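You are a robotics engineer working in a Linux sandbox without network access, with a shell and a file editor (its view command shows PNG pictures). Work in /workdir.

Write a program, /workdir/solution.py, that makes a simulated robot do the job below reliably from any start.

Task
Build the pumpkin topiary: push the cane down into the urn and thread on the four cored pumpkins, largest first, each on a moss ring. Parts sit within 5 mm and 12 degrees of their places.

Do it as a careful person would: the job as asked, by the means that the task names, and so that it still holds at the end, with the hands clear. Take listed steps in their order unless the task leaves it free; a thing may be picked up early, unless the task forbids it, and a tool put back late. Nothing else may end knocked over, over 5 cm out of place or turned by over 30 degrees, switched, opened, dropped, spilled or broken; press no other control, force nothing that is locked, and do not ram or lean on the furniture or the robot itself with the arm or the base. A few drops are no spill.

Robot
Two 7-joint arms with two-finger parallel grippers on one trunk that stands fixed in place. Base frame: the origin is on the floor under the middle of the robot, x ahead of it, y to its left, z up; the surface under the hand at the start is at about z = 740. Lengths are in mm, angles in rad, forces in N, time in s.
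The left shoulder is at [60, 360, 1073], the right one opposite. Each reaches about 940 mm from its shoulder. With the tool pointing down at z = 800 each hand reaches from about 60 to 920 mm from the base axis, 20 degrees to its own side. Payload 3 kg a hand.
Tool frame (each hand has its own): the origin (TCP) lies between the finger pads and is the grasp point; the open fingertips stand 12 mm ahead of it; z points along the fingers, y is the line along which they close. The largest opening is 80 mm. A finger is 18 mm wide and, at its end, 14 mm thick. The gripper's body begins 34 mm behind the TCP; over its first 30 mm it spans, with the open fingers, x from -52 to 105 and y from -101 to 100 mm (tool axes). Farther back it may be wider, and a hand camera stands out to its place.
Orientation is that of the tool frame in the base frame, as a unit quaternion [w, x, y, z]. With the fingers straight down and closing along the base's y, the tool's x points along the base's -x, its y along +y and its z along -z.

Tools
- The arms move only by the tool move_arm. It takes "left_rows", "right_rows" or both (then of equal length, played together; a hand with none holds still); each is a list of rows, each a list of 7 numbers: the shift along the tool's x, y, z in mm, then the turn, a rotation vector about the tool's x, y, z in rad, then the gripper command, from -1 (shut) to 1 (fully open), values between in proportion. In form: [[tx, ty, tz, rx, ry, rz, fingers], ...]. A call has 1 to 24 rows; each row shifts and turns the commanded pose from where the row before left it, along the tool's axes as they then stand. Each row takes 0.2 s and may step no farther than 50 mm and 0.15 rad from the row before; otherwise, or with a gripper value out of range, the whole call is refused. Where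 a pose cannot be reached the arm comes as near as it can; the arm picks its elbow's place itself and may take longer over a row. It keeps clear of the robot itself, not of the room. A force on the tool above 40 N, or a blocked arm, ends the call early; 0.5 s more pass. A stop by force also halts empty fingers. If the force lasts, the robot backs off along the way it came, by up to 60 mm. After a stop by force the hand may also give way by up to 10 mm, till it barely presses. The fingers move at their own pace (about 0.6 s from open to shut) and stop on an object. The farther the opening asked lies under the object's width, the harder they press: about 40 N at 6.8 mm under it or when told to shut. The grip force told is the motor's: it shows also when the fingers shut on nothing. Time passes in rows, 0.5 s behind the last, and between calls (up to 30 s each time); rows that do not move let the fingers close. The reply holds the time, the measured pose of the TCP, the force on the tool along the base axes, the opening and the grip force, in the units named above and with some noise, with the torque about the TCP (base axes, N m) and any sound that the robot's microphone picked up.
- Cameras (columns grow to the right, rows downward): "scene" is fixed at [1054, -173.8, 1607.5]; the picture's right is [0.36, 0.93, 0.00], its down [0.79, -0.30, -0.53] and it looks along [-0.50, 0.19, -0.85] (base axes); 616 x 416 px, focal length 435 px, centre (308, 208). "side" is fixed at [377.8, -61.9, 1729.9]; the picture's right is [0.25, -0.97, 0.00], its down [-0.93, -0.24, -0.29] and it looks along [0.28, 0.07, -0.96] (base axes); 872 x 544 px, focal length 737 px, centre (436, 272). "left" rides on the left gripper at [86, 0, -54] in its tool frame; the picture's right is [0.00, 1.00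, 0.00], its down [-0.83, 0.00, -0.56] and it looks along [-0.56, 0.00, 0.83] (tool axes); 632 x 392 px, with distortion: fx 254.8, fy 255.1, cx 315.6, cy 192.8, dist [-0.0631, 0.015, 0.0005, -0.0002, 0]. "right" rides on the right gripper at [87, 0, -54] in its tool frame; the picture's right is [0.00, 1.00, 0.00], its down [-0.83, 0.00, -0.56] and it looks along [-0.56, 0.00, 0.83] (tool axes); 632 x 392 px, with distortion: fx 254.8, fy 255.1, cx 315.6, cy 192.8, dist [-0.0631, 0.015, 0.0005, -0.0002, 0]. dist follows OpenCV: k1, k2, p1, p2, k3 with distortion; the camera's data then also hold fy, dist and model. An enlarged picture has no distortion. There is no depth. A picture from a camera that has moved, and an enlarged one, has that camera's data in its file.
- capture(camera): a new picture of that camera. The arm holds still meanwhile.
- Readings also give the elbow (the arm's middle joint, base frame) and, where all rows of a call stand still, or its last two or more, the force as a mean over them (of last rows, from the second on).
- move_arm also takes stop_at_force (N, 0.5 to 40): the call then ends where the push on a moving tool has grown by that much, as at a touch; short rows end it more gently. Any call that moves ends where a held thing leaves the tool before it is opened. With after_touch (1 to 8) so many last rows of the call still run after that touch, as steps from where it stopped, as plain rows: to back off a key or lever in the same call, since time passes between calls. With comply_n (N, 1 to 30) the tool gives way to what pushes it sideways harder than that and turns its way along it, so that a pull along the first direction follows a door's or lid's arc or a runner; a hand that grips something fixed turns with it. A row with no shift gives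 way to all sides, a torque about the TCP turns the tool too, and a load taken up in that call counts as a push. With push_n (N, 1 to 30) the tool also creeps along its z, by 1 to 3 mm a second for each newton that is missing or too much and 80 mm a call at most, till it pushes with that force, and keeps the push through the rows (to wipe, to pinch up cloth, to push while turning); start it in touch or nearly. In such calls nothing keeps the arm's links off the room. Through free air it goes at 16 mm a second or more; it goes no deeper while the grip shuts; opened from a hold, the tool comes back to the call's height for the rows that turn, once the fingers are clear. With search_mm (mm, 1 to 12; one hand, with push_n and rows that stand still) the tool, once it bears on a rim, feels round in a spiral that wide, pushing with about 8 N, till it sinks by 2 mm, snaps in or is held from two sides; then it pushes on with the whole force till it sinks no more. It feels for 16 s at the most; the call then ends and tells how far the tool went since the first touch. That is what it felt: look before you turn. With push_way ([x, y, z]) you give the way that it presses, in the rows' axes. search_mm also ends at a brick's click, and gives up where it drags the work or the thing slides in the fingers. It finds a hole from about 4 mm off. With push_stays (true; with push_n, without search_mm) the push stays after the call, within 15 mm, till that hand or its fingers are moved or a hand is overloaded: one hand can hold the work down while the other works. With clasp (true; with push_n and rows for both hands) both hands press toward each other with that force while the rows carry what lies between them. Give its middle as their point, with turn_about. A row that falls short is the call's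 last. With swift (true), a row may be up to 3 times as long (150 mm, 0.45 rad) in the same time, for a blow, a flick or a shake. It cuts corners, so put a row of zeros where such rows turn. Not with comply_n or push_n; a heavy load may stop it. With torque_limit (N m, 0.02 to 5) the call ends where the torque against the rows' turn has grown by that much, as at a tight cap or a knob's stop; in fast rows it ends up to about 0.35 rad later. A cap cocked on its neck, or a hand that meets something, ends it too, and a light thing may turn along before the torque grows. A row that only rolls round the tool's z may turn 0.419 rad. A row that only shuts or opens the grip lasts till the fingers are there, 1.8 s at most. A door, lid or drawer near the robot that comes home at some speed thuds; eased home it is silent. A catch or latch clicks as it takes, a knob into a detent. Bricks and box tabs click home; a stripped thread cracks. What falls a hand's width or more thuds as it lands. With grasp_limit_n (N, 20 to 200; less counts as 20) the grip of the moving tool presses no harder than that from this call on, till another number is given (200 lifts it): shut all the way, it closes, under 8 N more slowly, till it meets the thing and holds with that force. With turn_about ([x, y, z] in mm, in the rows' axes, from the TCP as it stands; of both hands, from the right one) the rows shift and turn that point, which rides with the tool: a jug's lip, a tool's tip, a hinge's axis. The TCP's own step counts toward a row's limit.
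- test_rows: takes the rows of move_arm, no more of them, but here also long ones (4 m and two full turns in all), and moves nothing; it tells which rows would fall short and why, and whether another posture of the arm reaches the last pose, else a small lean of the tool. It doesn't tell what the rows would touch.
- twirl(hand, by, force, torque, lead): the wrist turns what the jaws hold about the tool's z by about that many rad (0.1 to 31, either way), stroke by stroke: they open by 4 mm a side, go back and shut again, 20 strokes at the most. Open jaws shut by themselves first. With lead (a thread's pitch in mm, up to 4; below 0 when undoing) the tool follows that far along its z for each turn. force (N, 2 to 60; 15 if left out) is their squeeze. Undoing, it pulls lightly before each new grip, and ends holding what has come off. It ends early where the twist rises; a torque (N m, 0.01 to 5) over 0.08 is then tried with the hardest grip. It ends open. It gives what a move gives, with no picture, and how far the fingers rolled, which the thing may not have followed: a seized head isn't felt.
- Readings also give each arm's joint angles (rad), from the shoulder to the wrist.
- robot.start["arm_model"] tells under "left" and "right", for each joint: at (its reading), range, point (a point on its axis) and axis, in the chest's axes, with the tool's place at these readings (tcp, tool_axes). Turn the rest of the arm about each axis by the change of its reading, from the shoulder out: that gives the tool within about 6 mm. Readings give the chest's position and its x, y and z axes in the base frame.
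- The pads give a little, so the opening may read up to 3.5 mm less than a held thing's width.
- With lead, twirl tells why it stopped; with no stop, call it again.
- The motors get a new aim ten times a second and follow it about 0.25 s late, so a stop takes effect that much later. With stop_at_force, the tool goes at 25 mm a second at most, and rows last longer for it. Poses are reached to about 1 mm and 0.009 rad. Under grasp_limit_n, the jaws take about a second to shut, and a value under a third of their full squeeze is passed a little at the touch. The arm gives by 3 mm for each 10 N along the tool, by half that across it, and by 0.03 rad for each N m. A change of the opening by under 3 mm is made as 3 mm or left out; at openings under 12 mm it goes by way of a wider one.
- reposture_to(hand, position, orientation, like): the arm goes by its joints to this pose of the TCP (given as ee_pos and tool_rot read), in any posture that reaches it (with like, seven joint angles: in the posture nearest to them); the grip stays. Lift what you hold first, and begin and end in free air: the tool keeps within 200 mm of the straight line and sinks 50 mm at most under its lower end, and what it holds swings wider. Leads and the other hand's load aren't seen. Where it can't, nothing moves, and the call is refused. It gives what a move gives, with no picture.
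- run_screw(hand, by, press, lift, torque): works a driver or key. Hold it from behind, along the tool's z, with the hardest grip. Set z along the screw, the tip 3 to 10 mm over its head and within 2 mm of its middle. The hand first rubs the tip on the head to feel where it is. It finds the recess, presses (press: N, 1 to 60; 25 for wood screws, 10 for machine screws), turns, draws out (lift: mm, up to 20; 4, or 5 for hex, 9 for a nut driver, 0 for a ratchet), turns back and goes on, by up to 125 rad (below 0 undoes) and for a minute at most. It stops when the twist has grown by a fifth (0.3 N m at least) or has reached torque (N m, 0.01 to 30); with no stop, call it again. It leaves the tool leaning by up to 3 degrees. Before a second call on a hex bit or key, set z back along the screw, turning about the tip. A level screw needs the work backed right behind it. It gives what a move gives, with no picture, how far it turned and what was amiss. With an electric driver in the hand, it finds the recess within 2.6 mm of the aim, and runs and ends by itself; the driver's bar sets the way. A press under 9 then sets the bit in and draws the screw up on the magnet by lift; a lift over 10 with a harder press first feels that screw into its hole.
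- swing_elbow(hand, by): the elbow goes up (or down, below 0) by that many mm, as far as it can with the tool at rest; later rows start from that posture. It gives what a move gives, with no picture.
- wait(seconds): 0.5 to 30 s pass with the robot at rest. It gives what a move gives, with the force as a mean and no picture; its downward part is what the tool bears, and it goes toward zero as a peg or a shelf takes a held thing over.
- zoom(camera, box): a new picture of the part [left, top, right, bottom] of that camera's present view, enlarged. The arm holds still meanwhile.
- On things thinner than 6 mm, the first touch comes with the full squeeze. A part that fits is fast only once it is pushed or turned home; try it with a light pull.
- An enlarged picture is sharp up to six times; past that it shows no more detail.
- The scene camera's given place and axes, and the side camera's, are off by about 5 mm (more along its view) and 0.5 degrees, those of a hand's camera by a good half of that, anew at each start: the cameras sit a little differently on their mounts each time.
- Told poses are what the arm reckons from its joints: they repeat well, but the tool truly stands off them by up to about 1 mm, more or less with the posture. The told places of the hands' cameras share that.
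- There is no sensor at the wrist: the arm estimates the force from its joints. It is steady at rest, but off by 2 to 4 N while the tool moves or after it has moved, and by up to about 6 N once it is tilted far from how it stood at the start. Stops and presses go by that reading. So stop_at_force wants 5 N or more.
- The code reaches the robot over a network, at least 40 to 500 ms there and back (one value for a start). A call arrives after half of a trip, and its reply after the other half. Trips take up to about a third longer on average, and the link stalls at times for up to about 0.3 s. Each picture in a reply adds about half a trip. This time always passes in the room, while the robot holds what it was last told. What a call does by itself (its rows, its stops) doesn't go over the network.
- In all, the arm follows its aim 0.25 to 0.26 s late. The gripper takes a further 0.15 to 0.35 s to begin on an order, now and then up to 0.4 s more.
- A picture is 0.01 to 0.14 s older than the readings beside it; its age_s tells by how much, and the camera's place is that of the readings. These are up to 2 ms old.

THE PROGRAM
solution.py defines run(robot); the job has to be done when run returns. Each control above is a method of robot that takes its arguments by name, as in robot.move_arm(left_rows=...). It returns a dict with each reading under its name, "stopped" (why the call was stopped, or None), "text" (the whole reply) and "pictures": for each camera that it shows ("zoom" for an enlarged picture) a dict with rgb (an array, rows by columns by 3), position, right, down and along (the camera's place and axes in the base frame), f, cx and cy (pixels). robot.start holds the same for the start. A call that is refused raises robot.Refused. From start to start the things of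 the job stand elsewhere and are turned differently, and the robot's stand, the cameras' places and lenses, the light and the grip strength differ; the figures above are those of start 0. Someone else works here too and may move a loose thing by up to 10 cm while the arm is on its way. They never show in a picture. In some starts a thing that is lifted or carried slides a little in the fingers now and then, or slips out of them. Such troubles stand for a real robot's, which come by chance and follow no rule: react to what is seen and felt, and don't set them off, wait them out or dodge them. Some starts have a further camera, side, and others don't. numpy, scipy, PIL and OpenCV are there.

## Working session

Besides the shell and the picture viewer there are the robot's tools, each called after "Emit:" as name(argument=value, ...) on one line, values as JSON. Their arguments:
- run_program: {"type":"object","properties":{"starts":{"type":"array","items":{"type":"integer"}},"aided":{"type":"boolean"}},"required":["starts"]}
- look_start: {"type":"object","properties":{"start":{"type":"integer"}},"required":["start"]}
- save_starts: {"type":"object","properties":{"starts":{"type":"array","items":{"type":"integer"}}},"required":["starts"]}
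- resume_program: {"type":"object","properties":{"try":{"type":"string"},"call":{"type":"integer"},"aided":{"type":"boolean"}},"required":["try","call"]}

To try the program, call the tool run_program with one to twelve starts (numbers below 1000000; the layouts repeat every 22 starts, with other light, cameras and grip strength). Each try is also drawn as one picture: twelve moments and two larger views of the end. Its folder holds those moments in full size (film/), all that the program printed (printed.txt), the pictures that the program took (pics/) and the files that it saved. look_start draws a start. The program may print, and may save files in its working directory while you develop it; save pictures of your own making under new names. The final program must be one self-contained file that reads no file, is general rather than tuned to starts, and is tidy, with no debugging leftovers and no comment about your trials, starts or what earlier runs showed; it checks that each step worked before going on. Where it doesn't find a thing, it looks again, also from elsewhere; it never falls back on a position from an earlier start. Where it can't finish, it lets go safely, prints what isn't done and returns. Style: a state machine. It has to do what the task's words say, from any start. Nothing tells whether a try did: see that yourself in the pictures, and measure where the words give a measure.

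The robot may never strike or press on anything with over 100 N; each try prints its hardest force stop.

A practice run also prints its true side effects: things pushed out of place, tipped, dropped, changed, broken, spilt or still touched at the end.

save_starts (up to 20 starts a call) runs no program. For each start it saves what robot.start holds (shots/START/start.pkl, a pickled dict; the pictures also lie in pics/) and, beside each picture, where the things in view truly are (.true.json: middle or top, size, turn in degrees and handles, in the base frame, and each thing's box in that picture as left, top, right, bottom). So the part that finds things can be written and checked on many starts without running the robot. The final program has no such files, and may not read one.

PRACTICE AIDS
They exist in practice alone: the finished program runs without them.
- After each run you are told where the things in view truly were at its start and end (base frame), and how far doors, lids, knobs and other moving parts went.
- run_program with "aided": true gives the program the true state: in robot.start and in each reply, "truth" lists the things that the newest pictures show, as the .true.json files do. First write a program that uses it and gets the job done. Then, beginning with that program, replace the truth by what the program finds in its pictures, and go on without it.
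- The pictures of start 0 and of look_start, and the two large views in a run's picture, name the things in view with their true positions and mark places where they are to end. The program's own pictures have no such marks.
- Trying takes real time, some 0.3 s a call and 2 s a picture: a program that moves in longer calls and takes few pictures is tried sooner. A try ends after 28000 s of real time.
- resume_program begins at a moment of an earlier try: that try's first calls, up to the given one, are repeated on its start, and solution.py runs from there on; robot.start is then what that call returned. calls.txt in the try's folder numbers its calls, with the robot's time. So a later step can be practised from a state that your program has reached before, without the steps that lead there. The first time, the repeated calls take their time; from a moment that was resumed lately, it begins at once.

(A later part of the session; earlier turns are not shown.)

```bash
cd /workdir && sed -n 861,1290p solution.py
```

```text
    shell[1:-1, 1:-1, 1:-1] = False
    return np.c_[points[shell], np.full(shell.sum(), radius)]


def placed(pose, balls):
    return np.c_[pose.at(balls[:, :3]), balls[:, 3]]


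def gap(balls, others):
    return (spatial.distance.cdist(balls[:, :3], others[:, :3]) - balls[:, 3:] - others[:, 3]).min()


HAND_BALLS = np.vstack([
    box_balls([-20, -101, -62], [20, 101, -34], 7, 14),
    [[0, y, z, 28 - abs(y) / 10] for y in range(-80, 81, 20) for z in (-72, -95)],
    box_balls([-53, -17, -82], [-27, 17, -44], 4, 12),
    placed(Pose(CAMERA_AT, CAMERA_AXES), box_balls([-13, -12, -27], [13, 12, 0], 3, 10)),
    np.linspace([82, 0, -72, 6], [30, 0, -93, 6], 8),
    [[0, y, -128, 22] for y in (-80, -55, 55, 80)],
    [[0, 0, z, radius] for z, radius in ((-135, 46), (-160, 48), (-185, 56), (-215, 60), (-250, 56))]])


def finger_balls(opening):
    profile = ((10, 14), (2, 15), (-8, 18), (-18, 22), (-28, 26))
    return np.array([[x, side * (opening / 2 + y), z, 2.0] for side in (-1, 1) for x in (-7, 7)
                     for z, thick in profile for y in (2, thick / 2, thick - 2)])


def hand_balls(opening):
    """Balls in the tool's frame that cover the hand with its fingers open this far."""
    return np.vstack([finger_balls(opening), HAND_BALLS])


@dataclass
class Load:
    """What a hand holds, in the tool's frame. For the cane, kind is None. The axis points to its top."""
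    kind: Kind
    centre: np.ndarray
    axis: np.ndarray
    grooves: np.ndarray = None  # as the hand's camera last saw them

    @property
    def inverted(self):
        return self.kind is not None and self.axis[2] > 0

    @property
    def lean(self):
        """How the hand leans when the load is upright."""
        return float(np.degrees(np.arctan2(-self.axis[0], -self.axis[2])))

    @property
    def foot(self):
        return self.centre - self.axis * (CANE_LENGTH / 2 if self.kind is None else self.kind.half)

    @property
    def thinnest(self):
        """Fingers that shut farther than this do not hold it."""
        return CANE_RADIUS if self.kind is None else 1.2 * self.kind.half

    def turned_over(self):
        return Load(self.kind, self.centre, -self.axis)

    def upright(self, yaw):
        """The tool's orientation with this heading in which the load stands upright."""
        R = pointing(yaw, self.lean)
        return tilting(R @ self.axis).T @ R

    def headroom(self):
        """How far the cane may stand out above the part's middle before it nears the hand."""
        return next((length for length in range(0, 180, 2)
                     if gap(np.r_[self.centre + length * self.axis, CANE_RADIUS][None], HAND_BALLS) < 1), 180) - 5

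    def balls(self):
        if self.kind is None:
            return np.c_[self.foot + np.linspace(0, CANE_LENGTH, 15)[:, None] * self.axis, np.full(15, CANE_RADIUS)]
        core = circle(self.centre, self.kind.radius - self.kind.half, self.axis, range(0, 360, 45))
        return np.c_[core, np.full(8, self.kind.half + 1)]


class Arm:
    """One arm with its hand and camera."""

    def __init__(self, robot, side, readings):
        self.robot, self.side, self.readings = robot, side, readings
        self.outward = 1 if side == 'left' else -1
        self.kinematics = Kinematics(robot.start['arm_model'][side], np.array(robot.start['chest position'], float))
        self.lens = robot.start['pictures'][side]
        self.mount = np.zeros(6)
        self.opening = FULL_OPENING
        self.load = None

    @property
    def pose(self):
        w, x, y, z = self.readings[self.side + '_tool_rot']
        return Pose(np.array(self.readings[self.side + '_ee_pos'], float), Rotation.from_quat([x, y, z, w]).as_matrix())

    @property
    def joints(self):
        return np.array(self.readings[self.side + '_joint angles'], float)

    @property
    def width(self):
        return self.readings[self.side + '_grip_width']

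    @property
    def held_part(self):
        return Part(self.load.kind, self.pose.at(self.load.centre), self.pose.R @ self.load.axis)

    def bearing(self, point):
        """The heading from the shoulder to this point."""
        return heading(point - self.kinematics.shoulder)

    def balls(self):
        """The hand as it is now, with what it holds, in the tool's frame."""
        hand = hand_balls(self.width)
        return hand if self.load is None else np.vstack([hand, self.load.balls()])

    def body(self):
        """The hand and the forearm as they are now, in the base frame."""
        return np.vstack([placed(self.pose, self.balls()), self.kinematics.link_balls(self.joints)])

    def send(self, rows, **options):
        """Plays the rows; returns why they were stopped, or None."""
        for first in range(0, len(rows), 24):
            reply = self.robot.move_arm(**{self.side + '_rows': [
                [float(v) for v in row] + [self.opening / 40 - 1] for row in rows[first:first + 24]]}, **options)
            self.readings.update(reply)
            if reply['stopped']:
                return reply['stopped']
        return None

    def follow(self, poses, **options):
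        """Moves through these poses; returns why it was stopped, or None."""
        rows, here = [], self.pose
        for goal in poses:
            for pose in here.towards(goal, 45.0):
                rows.append(np.r_[here.local(pose.p), rotation_vector(here.R.T @ pose.R)])
                here = pose
        stopped = self.send(rows, **options)
        if self.load and ('left the tool' in str(stopped) or self.width < self.load.thinnest):
            self.release()
            raise Trouble(f'the {self.side} hand lost what it held')
        return stopped

    def glide(self, poses):
        """Moves through free air."""
        stopped = self.follow(poses)
        if stopped:
            raise Trouble(f'the {self.side} arm was stopped: {stopped}')

    def feel(self, goal, force=9.0, step=5.0):
        """Moves slowly straight to the goal; tells whether it touched something on the way."""
        return bool(self.follow(self.pose.towards(goal, step), stop_at_force=force))

    def settle(self, goal):
        """Moves the short way to the goal and takes up what is left over."""
        self.glide(self.pose.towards(goal, 20.0))
        for _ in range(2):
            if not self.pose.resembles(goal, 0.6, 0.006):
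                self.glide([goal])

    def reposture(self, joints):
        """Takes this posture, with the tool where it is."""
        reply = self.robot.reposture_to(hand=self.side, position=self.readings[self.side + '_ee_pos'],
                                        orientation=self.readings[self.side + '_tool_rot'], like=joints.tolist())
        self.readings.update(reply)
        if reply['stopped']:
            raise Trouble(f'the {self.side} arm was stopped: {reply["stopped"]}')

    def fingers(self, opening):
        self.opening = min(opening, FULL_OPENING)
        self.send([np.zeros(6)])

    def lower(self):
        """Goes straight down until what it holds rests on something."""
        self.feel(Pose(at_height(self.pose.p, TABLE_Z), self.pose.R))

    def release(self):
        """Opens the fingers just enough to let go."""
        self.load = None
        self.fingers(self.width + 15)

    def camera(self, pose=None):
        """The hand's camera with the tool at this pose, for telling what it would see."""
        pose = pose or self.pose
        right, down, along = (pose.R @ CAMERA_AXES).T
        return View(dict(self.lens, position=pose.at(CAMERA_AT), right=right, down=down, along=along), self.mount)

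    def picture(self):
        return View(self.robot.capture(camera=self.side)['pictures'][self.side], self.mount)

    def zoom(self, low, high):
        """An enlarged picture of the part of the view between these corners, in pixels."""
        size = self.camera().size
        box = np.r_[np.clip(low, 0, size - 30), np.clip(high, 30, size)]
        return View(self.robot.zoom(camera=self.side, box=[int(v) for v in box])['pictures']['zoom'], self.mount)

    def close_up(self, points, around):
        """An enlarged picture of these points and what lies this far round them."""
        camera = self.camera()
        corners = np.array([[-1, -1, 0], [1, -1, 0], [-1, 1, 0], [1, 1, 0]]) @ camera.axes.T * around
        uv = camera.pixels(np.reshape(points, (-1, 1, 3)) + corners).reshape(-1, 2)
        return self.zoom(uv.min(0), uv.max(0))

    def look_at_part(self):
        """Finds the upright part in the fingers; tells whether it is there and has not tipped since the last look."""
        load, part = self.load, self.held_part
        view = self.close_up(part.centre, 45)
        middle = spot_part(view, part, 8)
        if middle is None:
            return False
        load.centre = self.pose.local(view.onto(middle, part.centre))
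        before, load.grooves = load.grooves, groove_pattern(view, self.held_part)
        return before is None or load.kind is RING or same_pattern(before, load.grooves)


# ---------------------------------------------------------------------------------------------
# What stands where, and ways round it
# ---------------------------------------------------------------------------------------------

THREADING_LEAN = -45  # the camera then looks down the bore, and the cane passes the hand's body


class Scene:
    """What is known of the things on the table, and the room they take."""

    def __init__(self):
        self.grid = table_grid(BOARD_Z, 2.0)
        self.ground = np.full(self.grid.shape, URN_RIM_Z + 20)
        self.mapped = False       # ground holds the heights seen, not just a safe ceiling
        self.board = None
        self.hole = None          # the middle of the urn's hole
        self.lying = None         # the cane's ends while it lies loose
        self.standing = False     # the cane stands in the urn
        self.tip = None           # where its tip was then last seen
        self.stacked = 0          # how many parts are on the cane
        self.parts = []           # the loose parts
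        self.berth = 12.0         # the room to leave round the cane and the stack

    def set_ground(self, heights):
        """Takes these heights beside the board, and adds the board with the cane's two rests."""
        ahead, left = np.moveaxis(self.board.local(self.grid.points), -1, 0)
        self.ground = np.where(self.board.inset(self.grid.points) > -4, BOARD_Z, heights)
        self.ground[(np.abs(ahead - REST_AHEAD) < 23) & (np.abs(np.abs(left) - REST_LEFT) < 12)] = REST_Z + 2
        self.mapped = True

    def seat(self, index):
        """This part of the stack, at its place."""
        return Part(STACK[index], at_height(self.hole, SEAT_Z[index]), UP)

    def out_from_urn(self, balls):
        """The level shift that brings these balls out from under the urn's rim."""
        ways = (balls[:, :3] - self.hole) * [1, 1, 0]
        depths = (URN_RADIUS + 3 + balls[:, 3] - np.linalg.norm(ways, axis=1)) * (balls[:, 2] < FOAM_Z)
        return max(depths.max(), 0.0) * unit(ways[depths.argmax()])

    def posts(self, skip=()):
        """The things as upright cylinders [x, y, radius, top, room to leave round it]."""
        posts = [[*part.centre[:2], part.kind.radius + 1, part.top, 2] for part in self.parts if part not in skip]
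        if self.hole is not None:
            posts.append([*self.hole[:2], URN_RADIUS, URN_RIM_Z, 3])
        if self.lying is not None and 'cane' not in skip:
            posts += [[x, y, 8, z + CANE_RADIUS, 2] for x, y, z in np.linspace(*self.lying, 16)]
        if self.standing and 'stack' not in skip:
            posts.append([*self.hole[:2], 2 * CANE_RADIUS, CANE_TOP_Z, self.berth])
            posts += [[*self.hole[:2], part.kind.radius, part.top, self.berth]
                      for part in map(self.seat, range(min(self.stacked + 1, len(STACK))))]
        return np.array(posts).reshape(-1, 5)

    def room(self, balls, skip=()):
        """The room to spare round these balls; below zero they come too near something."""
        centres, radii = balls[:, :3], balls[:, 3]
        room = (centres[:, 2] - radii - self.grid.read(self.ground, centres, 0)).min() - 1.5
        posts = self.posts(skip)
        if len(posts):
            aside = spatial.distance.cdist(centres[:, :2], posts[:, :2]) - posts[:, 2]
            above = centres[:, 2:] - posts[:, 3]
            gap = np.hypot(np.maximum(aside, 0), np.maximum(above, 0)) + np.minimum(np.maximum(aside, above), 0)
            room = min(room, (gap - radii[:, None] - posts[:, 4]).min())
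        if self.board is not None:
            left = centres[:, 1] - self.board.centre[1]
            bench = np.hypot(np.maximum(BENCH_LEFT - left, 0), np.maximum(self.board.centre[0] - 40 - centres[:, 0], 0))
            room = min(room, (left - WALL_LEFT - radii).min(), (bench - radii).min())
        return room


@dataclass
class Grasp:
    arm: Arm
    pose: Pose
    opening: float
    load: Load

    @property
    def approach(self):
        return self.pose.back(70)

    @property
    def width(self):
        return 2 * (CANE_RADIUS if self.load.kind is None else self.load.kind.radius)


@dataclass
class Drag:
    """The shut fingertips hook a part at this pose and draw it along by shift."""
    arm: Arm
    pose: Pose
    shift: np.ndarray

    @property
    def approach(self):
        return self.pose.moved(self.shift + 50 * UP)


class Planner:
    """Finds reachable poses and paths that keep the arms clear of the things and of each other."""

    def __init__(self, scene, arms):
        self.scene, self.arms = scene, arms
        self.dead_ends = []  # poses that did not work out; plans avoid their like
        self.reserved = []   # places near which nothing should be set down

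    def supposing(self, **changes):
        """A planner for the scene with these changes."""
        planner = copy.copy(self)
        planner.scene = copy.copy(self.scene)
        vars(planner.scene).update(changes)
        return planner

    def other(self, arm):
        return self.arms[1 - self.arms.index(arm)]

    def nearest_first(self, point):
        return sorted(self.arms, key=lambda arm: norm(point - arm.kinematics.shoulder))

    def room(self, arm, poses, balls, skip=()):
        """The least room to spare at these poses; far below zero if one is out of reach."""
        if any(pose.resembles(tried) for pose in poses for tried in self.dead_ends):
            return -np.inf
        room = np.inf
        for pose in poses:
            room = min(room, self.scene.room(placed(pose, balls), skip))
            if room < 0:
                return room
        for pose in poses:
            q = arm.kinematics.posture(pose)
            if q is None:
                return -np.inf
            room = min(room, self.scene.room(arm.kinematics.link_balls(q), skip))
        return room

    def in_sight(self, arm, pose, target, skip=()):
        """Whether no thing, finger or other arm hides the target from this arm's camera with the tool at this pose."""
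        line = np.c_[target + np.linspace(0.15, 0.9, 16)[:, None] * (pose.at(CAMERA_AT) - target), np.full(16, 8.0)]
        hiding = np.vstack([self.other(arm).body(), placed(pose, finger_balls(arm.width))])
        return self.scene.room(line, skip) > 0 and gap(line, hiding) > 0

    def arm_room(self, arm):
        """A function that gives the room round this arm at a pose and joint angles, with the other arm where it is."""
        balls, obstacle = arm.balls(), self.other(arm).body()

        def room(pose, q):
            body = np.vstack([placed(pose, balls), arm.kinematics.link_balls(q)])
            return min(self.scene.room(body), gap(body, obstacle) - 15)
        return room

    def can_reposture(self, arm, joints, goal):
        room = self.arm_room(arm)
        return all(room(arm.kinematics.forward(q)[0], q) > 25 for q in np.linspace(joints, goal, 6))

    def route(self, arm, goal, margin=12.0):
        """Poses that take the arm to the goal, over whatever is in the way; or None."""
        return self.leg(arm, arm.pose, arm.joints, goal, margin)[0]

    def way_out(self, arm, goal):
        """A route to a free pose from which, in its natural posture, the arm can get to the goal; or None."""
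        vias = [Pose(np.array([x, y * arm.outward, 1100.0]), pointing(yaw))
                for x, y, yaw in itertools.product((560, 640, 480), (100, 220, 0), (0, 70, -70))]
        for via in [arm.pose.moved(50 * UP), arm.pose.back(80), *vias]:
            path, q = self.leg(arm, arm.pose, arm.joints, via)
            natural = arm.kinematics.posture(via)
            if path and self.can_reposture(arm, q, natural) and self.leg(arm, via, natural, goal)[0]:
                return path
        return None

    def leg(self, arm, start, joints, goal, margin=4.0):
        """The poses of a direct or raised way from start to goal and the joint angles at its end; or two Nones."""
        kinematics, last = arm.kinematics, arm.kinematics.posture(goal)
        if last is None:
            return None, None
        room = self.arm_room(arm)
        ends = [(start, room(start, joints)), (goal, room(goal, last))]

        def raised(pose, z):
            inward = -level(arm.bearing(pose.p))
            options = (Pose(at_height(pose.p, z) + inward * pull, pose.R) for pull in range(0, 161, 20))
            return pose if z <= pose.p[2] else next((p for p in options if kinematics.posture(p) is not None), pose)

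        def trace(path):
            q = joints
            for pose in path:
                q = kinematics.inverse(pose, q)
                wanted = min([margin] + [spare - 1 + 0.15 * norm(pose.p - end.p) for end, spare in ends])
                if not kinematics.allowed(q, 0.07) or room(pose, q) < wanted:
                    return None
            return q

        step = 30.0 if arm.load else 40.0
        for z in (0, 900, 980, 1060, 1130) if ends[1][1] >= 0 else ():
            a, b = raised(start, z), raised(goal, z)
            count = int(max(norm(b.p - a.p) / step, np.abs(last - joints).max() / 0.11)) + 1
            across = [Pose(a.p + (b.p - a.p) * t, kinematics.forward(joints + (last - joints) * t)[0].R)
                      for t in np.arange(1, count) / count] + [b]
            up = [] if a is start else start.towards(a, step) + [a]
            down = [] if b is goal else [b] + b.towards(goal, step)
            q = trace(up + across + down)
            if q is not None:
                return up + across + down, q
        return None, None

    def best(self, options, enough=6):
        """Of (cost, maker) pairs, what the cheapest maker gives; less room counts as cost.

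        A maker gives (room, thing). Only the cheapest few that have room are compared.
        """
        found = []
        for cost, make in sorted(options, key=lambda option: option[0]):
            room, thing = make()
            if room >= 0:
                found.append((cost + max(0.0, 6 - room) / 4, thing))
```

```bash
cd /workdir && sed -n 1291,1700p solution.py
```

```text
                if len(found) == enough:
                    break
        return min(found, key=lambda pair: pair[0])[1] if found else None

    def fit_grasp(self, arm, R, point, width, axis, kind, skip):
        """The room beside the fingers in the deepest grasp with orientation R at this point, and that grasp."""
        low_edge = np.clip(-2 * R[2, 0], -1, 1)
        for margin in (10.0, 7.0, 5.0, 4.0, 2.4)[2 * (kind is RING):]:
            held = np.array([low_edge * max(0.0, 9 - margin), 0.0, 12 - margin])
            pose = Pose.bringing(held, point, R)
            for spread in (16, 9):
                balls = hand_balls(min(width + spread, FULL_OPENING))
                room = self.room(arm, [pose, pose.back(25), pose.back(70)], balls, skip)
                if room >= 0:
                    spare = min(self.scene.room(placed(pose.moved(6 * UP), balls), skip), spread / 2, 2 * margin - 4)
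                    return max(spare, 0), Grasp(arm, pose, width + spread, Load(kind, held, axis @ R))
                if room == -np.inf:
                    return room, None
        return room, None

    def part_grasp(self, part, holds, skip=()):
        """The best grasp of a ring or pumpkin in one of these ways: (arm, the end it comes from, lean, cost)."""
        options, kind = [], part.kind
        for arm, end, lean, cost in holds:
            for turn in range(-180, 180, 15):
                R = tilting(end) @ pointing(arm.bearing(part.centre) + turn, lean)
                slant = angle_between(R[:, 2], -UP)
                stretch = norm(part.centre - 207 * R[:, 2] - arm.kinematics.shoulder)
                if slant < 52:
                    options.append((cost + abs(turn) / 150 + slant / 40 + max(stretch, 600) / 200, functools.partial(
                        self.fit_grasp, arm, R, part.centre, 2 * kind.radius, part.axis, kind, [part, *skip])))
        return self.best(options)

    def moving_grasp(self, part, skip=()):
        """A grasp for carrying the part to another place; from its bottom, one that lets it be handed over."""
        slight, steep = (0, 12, -15, 24, -30, 33, -38, 39), (-45, 48, 54, -57, 64, -72, 76, -87)
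        ways = [(part.axis, lean) for lean in slight + steep if part.axis[2] > -0.7]
        ways += [(-part.axis, lean) for lean in slight if part.axis[2] < 0.1]
        holds = [(arm, end, lean, abs(lean) / 30) for arm in self.arms for end, lean in ways]
        return self.part_grasp(part, holds, skip)

    def threading_grasp(self, part, skip=()):
        """A grasp from which the part can be threaded."""
        load = Load(part.kind, np.zeros(3), pointing(0, THREADING_LEAN)[2])
        arms = [arm for arm in self.arms if self.threading(arm, load) is not None]
        return self.part_grasp(part, [(arm, part.axis, THREADING_LEAN, 0) for arm in arms], skip)

    def dragging(self, part, skip=()):
        """The roomiest way to drag a part out from behind the urn, or in from afar; or None."""
        scene, close, skip = self.scene, self.supposing(berth=3.0), [part, *skip]
        kind, balls, found = part.kind, hand_balls(0), []
        corners, balls = np.array(list(itertools.product((-9, 9), (-14, 14), [12.0]))), balls[balls[:, 2] < 0]
        turns = [pointing(yaw, lean) @ about(0, roll) for yaw in range(0, 360, 15)
                 for lean in (-48, -38, -28, -15, 0, 15, 28, 38) for roll in (-39, -32, -24, -12, 0, 12, 24, 32, 39)]
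        for short, arm, aside in itertools.product((0, 13), self.nearest_first(part.centre), (90, 125, 160, 60)):
            way = level(aside * arm.outward)
            track = part.centre + np.array([[30.0], [55.0], [80.0]]) * way
            posts = scene.posts(skip)
            if (scene.board.inset(track[-1]) < min(10, scene.board.inset(part.centre) - 5)
                    or (spatial.distance.cdist(track[:, :2], posts[:, :2]) - posts[:, 2]).min() < kind.radius):
                continue
            hook = at_height(part.centre, part.top - 6) + way * (short - 0.55 * kind.radius * (kind is not RING))
            for R in turns:
                drag = Drag(arm, Pose.bringing(corners[(corners @ R[2]).argmin()], hook, R), 75 * way)
                room = close.room(arm, [drag.pose, drag.pose.moved(25 * UP), drag.pose.moved(drag.shift)], balls, skip)
                if room >= 0 and self.room(arm, [drag.approach], balls) >= 0:
                    found.append((min(room, 12) - short, drag))
            if any(worth > 5 - short for worth, _ in found):
                break
        return max(found, key=lambda pair: pair[0])[1] if found else None

    def threading(self, arm, load):
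        """The heading with which this arm can thread the load, or None."""
        top = at_height(self.scene.hole, CANE_TOP_Z)
        lowest = max(SEAT_Z[min(self.scene.stacked, len(STACK) - 1)], CANE_TOP_Z - load.headroom())
        for turn in (100, 130, 70, 160, 40, 0, -40) if load.lean < -20 else (0, 20, -20, 45, -45, 90):
            yaw = arm.bearing(top) + arm.outward * turn
            R = load.upright(yaw)
            poses = [Pose.bringing(load.centre, at_height(top, z), R) for z in (lowest, CANE_TOP_Z + 60)]
            if self.room(arm, poses + [Pose.bringing(TIP_VIEW, top, R)], hand_balls(FULL_OPENING), ['stack']) > 0:
                return yaw
        return None

    def free_spots(self, kind, near):
        """Spots on the board for a part's middle, those that are free, near and easy to reach first."""
        scene, posts = self.scene, self.scene.posts()
        shoulder = self.nearest_first(scene.hole)[0].kinematics.shoulder
        spots = []
        for ahead in range(-95, 96, 19):
            for left in range(-210, 211, 21):
                spot = scene.board.place(ahead, left) + kind.half * UP
                free = min((np.linalg.norm(posts[:, :2] - spot[:2], axis=1) - posts[:, 2]).min(),
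                           np.hypot(ahead - REST_AHEAD, abs(left) - REST_LEFT) - 20) - kind.radius
                cost = (norm(spot - near) / 300 + max(0, 35 - free) / 12 + max(0, 60 - scene.board.inset(spot)) / 30
                        + sum(max(0, 135 - norm((spot - place)[:2])) / 20 for place in [scene.hole, *self.reserved])
                        + max(0, norm((spot - shoulder)[:2]) - 720) / 25)
                if free > 10:
                    spots.append((cost, spot))
        return [spot for _, spot in sorted(spots, key=lambda pair: pair[0])]

    def setting_down(self, arm, load, near):
        """The pose that sets the load down at a free spot, if possible one from which it can be threaded."""
        load = load.turned_over() if load.inverted else load
        balls, found = hand_balls(2 * load.kind.radius + 14), []
        for tilt in (0, 12, 24, 36, 48):
            lean = load.lean - np.sign(load.lean) * tilt
            lift = load.kind.extent(np.cos(np.radians(tilt))) - load.kind.half
            for spot in self.free_spots(load.kind, near)[:60]:
                poses = (Pose.bringing(load.centre, spot + lift * UP, pointing(arm.bearing(spot) + turn, lean))
                         for turn in (0, 45, -45, 90, -90, 135, -135, 180))
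                pose = next((p for p in poses if self.room(arm, [p.moved(2 * UP), p.moved(60 * UP)], balls) >= 0), None)
                if pose is not None:
                    found.append(pose)
                    if self.threading_grasp(Part(load.kind, spot, UP, True)):
                        return pose
                    if len(found) == 20:
                        break
            if found:
                return found[0]
        return None

    def handing_over(self, giver):
        """A pose in which the giver offers its upside-down load, and the other hand's grasp of it."""
        taker, load = self.other(giver), giver.load
        opening, held = min(2 * load.kind.radius + 24, FULL_OPENING), np.array([0.0, 0.0, 2.0])
        hand, rolls = hand_balls(opening), (45, -45, 0, 90, -90)
        for z, back, roll, cross in itertools.product((910, 960, 1010, 1080), (80, 130), rolls, (90, -90)):
            point = np.array([self.scene.board.centre[0] - back, 0.0, z])
            facing = pointing(90 * giver.outward, -90) @ about(2, roll)
            offer = Pose.bringing(load.centre, point, facing @ about(1, -load.turned_over().lean))
            take = Pose.bringing(held, point, facing @ about(0, 180) @ about(2, cross))
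            if (all(self.room(arm, [pose, pose.back(70)], hand) > 10 for arm, pose in ((giver, offer), (taker, take)))
                    and gap(placed(offer, hand_balls(giver.width)), placed(take, hand)) > 3):
                return offer, Grasp(taker, take, opening, Load(load.kind, held, -UP))
        return None

    def cane_grasp(self, ends, skip=()):
        """The best grasp of the lying cane, at or above its middle, by an arm that can insert it."""
        options = []
        for rank, arm in enumerate(self.nearest_first(self.scene.hole)):
            for top in (unit(ends[1] - ends[0]), unit(ends[0] - ends[1])):
                for roll, shift in itertools.product((0, 12, -12, 22, -22, 32, -32), (18, 0, 36, 54, 72, 90)):
                    down = rotation(top * np.radians(roll)) @ unit(top[2] * top - UP)

                    def make(arm=arm, top=top, shift=shift, R=np.c_[top, np.cross(down, top), down]):
                        point = ends.mean(0) + shift * top
                        room, grasp = self.fit_grasp(arm, R, point, 2 * CANE_RADIUS, top, None, ['cane', *skip])
                        if grasp is None:
                            return room, None
                        grasp.load.centre[0] -= shift
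                        return room if self.inserting(arm, grasp.load) is not None else -np.inf, grasp
                    options.append((2 * rank + abs(roll) / 25 + abs(shift - 18) / 30, make))
        return self.best(options)

    def inserting(self, arm, load):
        """The heading with which this arm can hold the cane upright over the urn and in it, or None."""
        for inward in (70, 55, 85, 40, 100):
            yaw = 180 - arm.outward * inward
            poses = [Pose.bringing(load.foot, at_height(self.scene.hole, z), load.upright(yaw))
                     for z in (CANE_TOP_Z - CANE_LENGTH, URN_RIM_Z + 30)]
            if self.room(arm, poses + [poses[0].back(60)], hand_balls(40), ['cane', 'stack']) > 0:
                return yaw
        return None

    def in_the_way(self):
        """A part that must be turned over, or moved away from the urn, before the cane stands; or None."""
        for part in self.scene.parts:
            turn = max(index for index, kind in enumerate(STACK) if kind is part.kind)
            later = self.supposing(lying=None, standing=True, stacked=turn)
            if (part.axis[2] < 0 or not later.moving_grasp(part)) and self.moving_grasp(part):
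                return part
        return None


# ---------------------------------------------------------------------------------------------
# Going and looking
# ---------------------------------------------------------------------------------------------

# Places for a camera: (heading from the arm's bearing, elevation, distance, yaw of the hand, its lean).
MOUNT_VIEWS = ((0, 52, 330, 0, 0), (0, 52, 330, 40, 0), (35, 50, 300, 25, 0), (50, 56, 190, 0, 0),
               (0, 65, 190, 0, 20), (0, 42, 200, 0, -15), (-50, 56, 190, 0, 0), (-35, 50, 300, -25, 0),
               (0, 52, 330, -40, 0), (0, 35, 300, 0, -20), (0, 35, 230, 0, 20), (0, 35, 420, 0, 5))
PART_VIEWS = tuple((way, elevation, distance, turn - way / 2, lean)
                   for elevation, turn, lean in ((62, 0, 0), (76, 0, 15), (84, 180, -40), (50, 0, 0), (36, 0, 15))
                   for way in (-42, 42, 0, -80, 80, -120, 120) for distance in (270, 340, 420))
CANE_VIEWS = tuple((0, elevation, distance, 0, lean)
                   for elevation, lean in ((52, 0), (88, -15), (40, 10), (75, 0), (105, -35))
                   for distance in (290, 370))
SIDE_VIEWS = tuple((way, elevation, distance, 0, 50 - elevation) for elevation in (35, 48)
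                   for way in (-35, 40, -50, 55, -20, 25, -65, 70, -5, 10, -95, 95) for distance in (260, 340))


class Crew:
    """Moves the arms along planned routes and takes pictures from planned places."""

    def __init__(self, planner):
        self.planner = planner
        self.veer = 0  # degrees by which all places for a camera are moved round, to look from elsewhere

    def go(self, arm, goal):
        planner = self.planner
        path = planner.route(arm, goal)
        if path is None:
            way_out = planner.way_out(arm, goal)
            if way_out:
                self.travel(arm, way_out)
                self.unwind(arm, 0.1)
            path = planner.route(arm, goal) or planner.route(arm, goal, margin=4.0)
        if path is None:
            planner.dead_ends.append(goal)
            raise Trouble(f'the {arm.side} arm finds no free way')
        self.travel(arm, path)

    def travel(self, arm, path):
        arm.glide(path)
        if not arm.pose.resembles(path[-1], 6, 0.06):
            self.planner.dead_ends.append(path[-1])
            raise Trouble(f'the {arm.side} arm did not get there')
        if arm.load is None:
            self.unwind(arm, 0.3)

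    def unwind(self, arm, drift):
        """Brings back the natural posture if a joint has drifted this far from it and there is room."""
        natural = arm.kinematics.posture(arm.pose)
        if (natural is not None and np.abs(natural - arm.joints).max() > drift
                and self.planner.can_reposture(arm, arm.joints, natural)):
            arm.reposture(natural)

    def park(self, arm):
        board = self.planner.scene.board
        y = max(335.0 * arm.outward, -300.0 if board is None else board.centre[1] + WALL_LEFT + 135)
        homes = [Pose(np.array([x, y, 1110.0]), pointing(0)) for x in (450, 520, 590)]
        homes = [home for home in homes[:-1] if self.planner.room(arm, [home], HAND_BALLS) > 25] + homes[-1:]
        if not any(arm.pose.resembles(home) for home in homes):
            self.go(arm, next((home for home in homes if self.planner.route(arm, home)), homes[-1]))

    def make_way(self, arm):
        """Parks the other arm, unless it holds something."""
        other = self.planner.other(arm)
        if other.load is None:
            self.park(other)

    def withdraw(self, arm):
        """Opens an empty hand that is close to something, and lifts it straight up until it is clear."""
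        scene, start = self.planner.scene, arm.pose
        rise = next((z for z in range(0, 300, 20) if scene.room(placed(start.moved(z * UP), arm.balls())) > 12), 0)
        if rise:
            arm.fingers(max(arm.opening, 40))
            arm.follow(start.towards(start.moved((rise + 20) * UP), 15.0))

    def close_ups(self, arm, points, around, places, skip=(), apart=28):
        """Close-ups of the points from one place after another, each this many degrees from those before.

        If the first two points are the ends of a line, only the angle round that line counts.
        Where the places run out, they are tried again with the hand stretched farther forward.
        """
        points = np.reshape(points, (-1, 3))
        target, line, sights = points.mean(0), unit(points[:2][-1] - points[0]), []
        self.make_way(arm)
        for stretch, (way, elevation, distance, yaw, lean) in itertools.product((0, 22), places):
            bearing, rise = arm.bearing(target) + way + self.veer, np.radians(elevation)
            eye = target + distance * (np.sin(rise) * UP - np.cos(rise) * level(bearing))
            pose = Pose.bringing(CAMERA_AT, eye, pointing(bearing + yaw, lean + stretch))
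            sight = eye - target - line * ((eye - target) @ line)
            if (all(apart <= angle_between(sight, other) <= 180 - apart for other in sights)
                    and arm.camera(pose).sees(points, 20).all() and self.planner.in_sight(arm, pose, target, skip)):
                path = self.planner.route(arm, pose)
                if path:
                    self.travel(arm, path)
                    sights.append(sight)
                    yield arm.close_up(points, around)

    def calibrate(self, arm, guess, known=None):
        """Fits the camera's mount to views of the urn's hole near guess; returns the hole's place, or None."""
        arm.mount, sightings = np.zeros(6), []
        views = self.close_ups(arm, at_height(guess, URN_RIM_Z + 25), 60, MOUNT_VIEWS, apart=0)
        for count, view in enumerate(itertools.islice(views, 10)):
            seen = find_hole(view, guess)
            if seen is not None:
                sightings.append((view, seen))
            elif count and not sightings:
                break
        if len(sightings) < (5 if known is None else 3):
            return None
        mount, hole, worst = fit_mount(sightings, known)
        if worst > 1.5:
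            return None
        arm.mount = mount
        return hole

    def measure_part(self, part):
        """The part as close-ups from several sides show it, or None."""
        colour, board, outlines = part.kind.colour, self.planner.scene.board, []
        for arm in self.planner.nearest_first(part.centre):
            for count, view in enumerate(self.close_ups(arm, part.centre, 52, PART_VIEWS, [part])):
                outlines = [*outlines, *filter(None, [trace_outline(view, part.centre, colour)])][-4:]
                marked = colour == 'green' or any(o.hole is not None or o.stem is not None for o in outlines)
                found = fit_part(outlines, colour, board) if marked and len(outlines) >= 2 else None
                if found and (found.flat or len(outlines) >= 3):
                    return found
                if count >= 2 + bool(outlines):
                    break
            if not outlines:
                return None
        found = fit_part(outlines, colour, board) if len(outlines) >= (2 if marked else 3) else None
        return found if found and (marked or not found.flat) else None

    def measure_cane(self, arm, ends, places, slack, skip=(), also=()):
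        """The ends of the cane near these, or None, and the two pictures, which show the points in also too."""
        traces = []
        for view in itertools.islice(self.close_ups(arm, [*ends, *also], slack + 18, places, skip, apart=30), 4):
            traced = trace_cane(view, *ends, slack)
            if traced is not None:
                traces.append((view, traced))
            if len(traces) == 2:
                return fit_cane(traces), [view for view, _ in traces]
        return None, []

    def measure_lying_cane(self, guess):
        """The ends of the loose cane, or None. Where it is not close to the guess, a wider look gives a better one."""
        for arm, slack in itertools.product(self.planner.nearest_first(guess.mean(0)), (12, 55, 12)):
            across = (heading(guess[1] - guess[0]) - arm.bearing(guess.mean(0))) % 180 - 90
            places = [(across, *place[1:]) for place in CANE_VIEWS] + list(PART_VIEWS)
            ends, _ = self.measure_cane(arm, guess, places, slack, ['cane'])
            if ends is not None and length_miss(ends) < 12 and slack == 12:
                for z in (REST_Z, BOARD_Z + CANE_RADIUS, TABLE_Z + CANE_RADIUS):
                    ends[:, 2] = z if np.abs(ends[:, 2] - z).max() < 3 else ends[:, 2]
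                return ends
            if ends is not None and length_miss(ends) < 100 and TABLE_Z - 10 < ends[:, 2].min() < URN_RIM_Z + 15:
                guess = ends
        return None

    def locate(self, arm, point, around, find, skip=()):
        """Where the lines of sight that find(view) gives from two sides cross, near this point; or None."""
        eyes, ways = [], []
        for view in itertools.islice(self.close_ups(arm, point, around, SIDE_VIEWS, skip, apart=40), 4):
            seen = find(view)
            if seen is not None:
                eyes.append(view.position)
                ways.append(seen - view.position)
            if len(eyes) == 2:
                return crossing(eyes, ways)
        return None


# ---------------------------------------------------------------------------------------------
# The job
# ---------------------------------------------------------------------------------------------

class Job:
    """The state machine. Each state is a method that does one step, checks it and returns the next state.

    survey -> take_stock -> choose, which starts one of these and is returned to after each:
        examine
        plan_move -> approach_part -> pick -> (turn_over ->) set_down
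        plan_move -> drag
        plan_cane -> approach_cane -> pick -> aim_cane -> insert_cane -> press_cane -> check_cane -> advance
        approach_part -> pick -> aim_part -> thread -> check_stack -> advance
    and at last inspect -> finish. A cane that stands too high leads to retake_cane, a leaning topiary to
    straighten, and a step that fails to recover; after too many failures comes give_up.
    """

    MOST_TROUBLES, MOST_STEPS = 10, 150  # in a row, with nothing added to the topiary in between
    OVERLOOKS = ((590, 140, 1080, 0), (660, 30, 1100, -25), (600, 290, 1060, 20), (700, 200, 1120, -60))
    VEERS = (0, 14, -14, 28, -28)

    def __init__(self, robot):
        readings = dict(robot.start)
        self.failures = (Trouble, robot.Refused, ValueError, cv2.error)
        self.arms = [Arm(robot, side, readings) for side in ('left', 'right')]
        self.scene = Scene()
        self.planner = Planner(self.scene, self.arms)
        self.crew = Crew(self.planner)
        self.troubles = 0
        self.steps = 0
        self.searches = 0
        self.part = None       # the part at hand; None for the cane
        self.grasp = None      # how it is taken
        self.purpose = None    # the state that follows once it is lifted
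        self.unchecked = None  # the state that has yet to check what was last brought to the urn

    def run(self):
        state = self.survey
        while state is not None:
            self.steps += 1
            if self.steps > self.MOST_STEPS:
                state = self.give_up
            try:
                state = state()
            except self.failures as trouble:
                print(f'{state.__name__}: {trouble}')
                state = self.retry(self.recover)

    def advance(self):
        """Starts afresh after something was added to the topiary."""
        self.troubles, self.steps, self.unchecked, self.crew.veer = 0, 0, None, 0
        self.planner.dead_ends.clear()
        self.planner.reserved.clear()
        return self.choose

    def retry(self, state):
        self.troubles += 1
        self.crew.veer = self.VEERS[self.troubles // 2 % len(self.VEERS)]
        return state if self.troubles <= self.MOST_TROUBLES else self.give_up

    # Finding things

    def overlook(self, arm):
        """Takes the arm above its half of the board, to another place at each search."""
        x, aside, z, turn = self.OVERLOOKS[self.searches % len(self.OVERLOOKS)]
```

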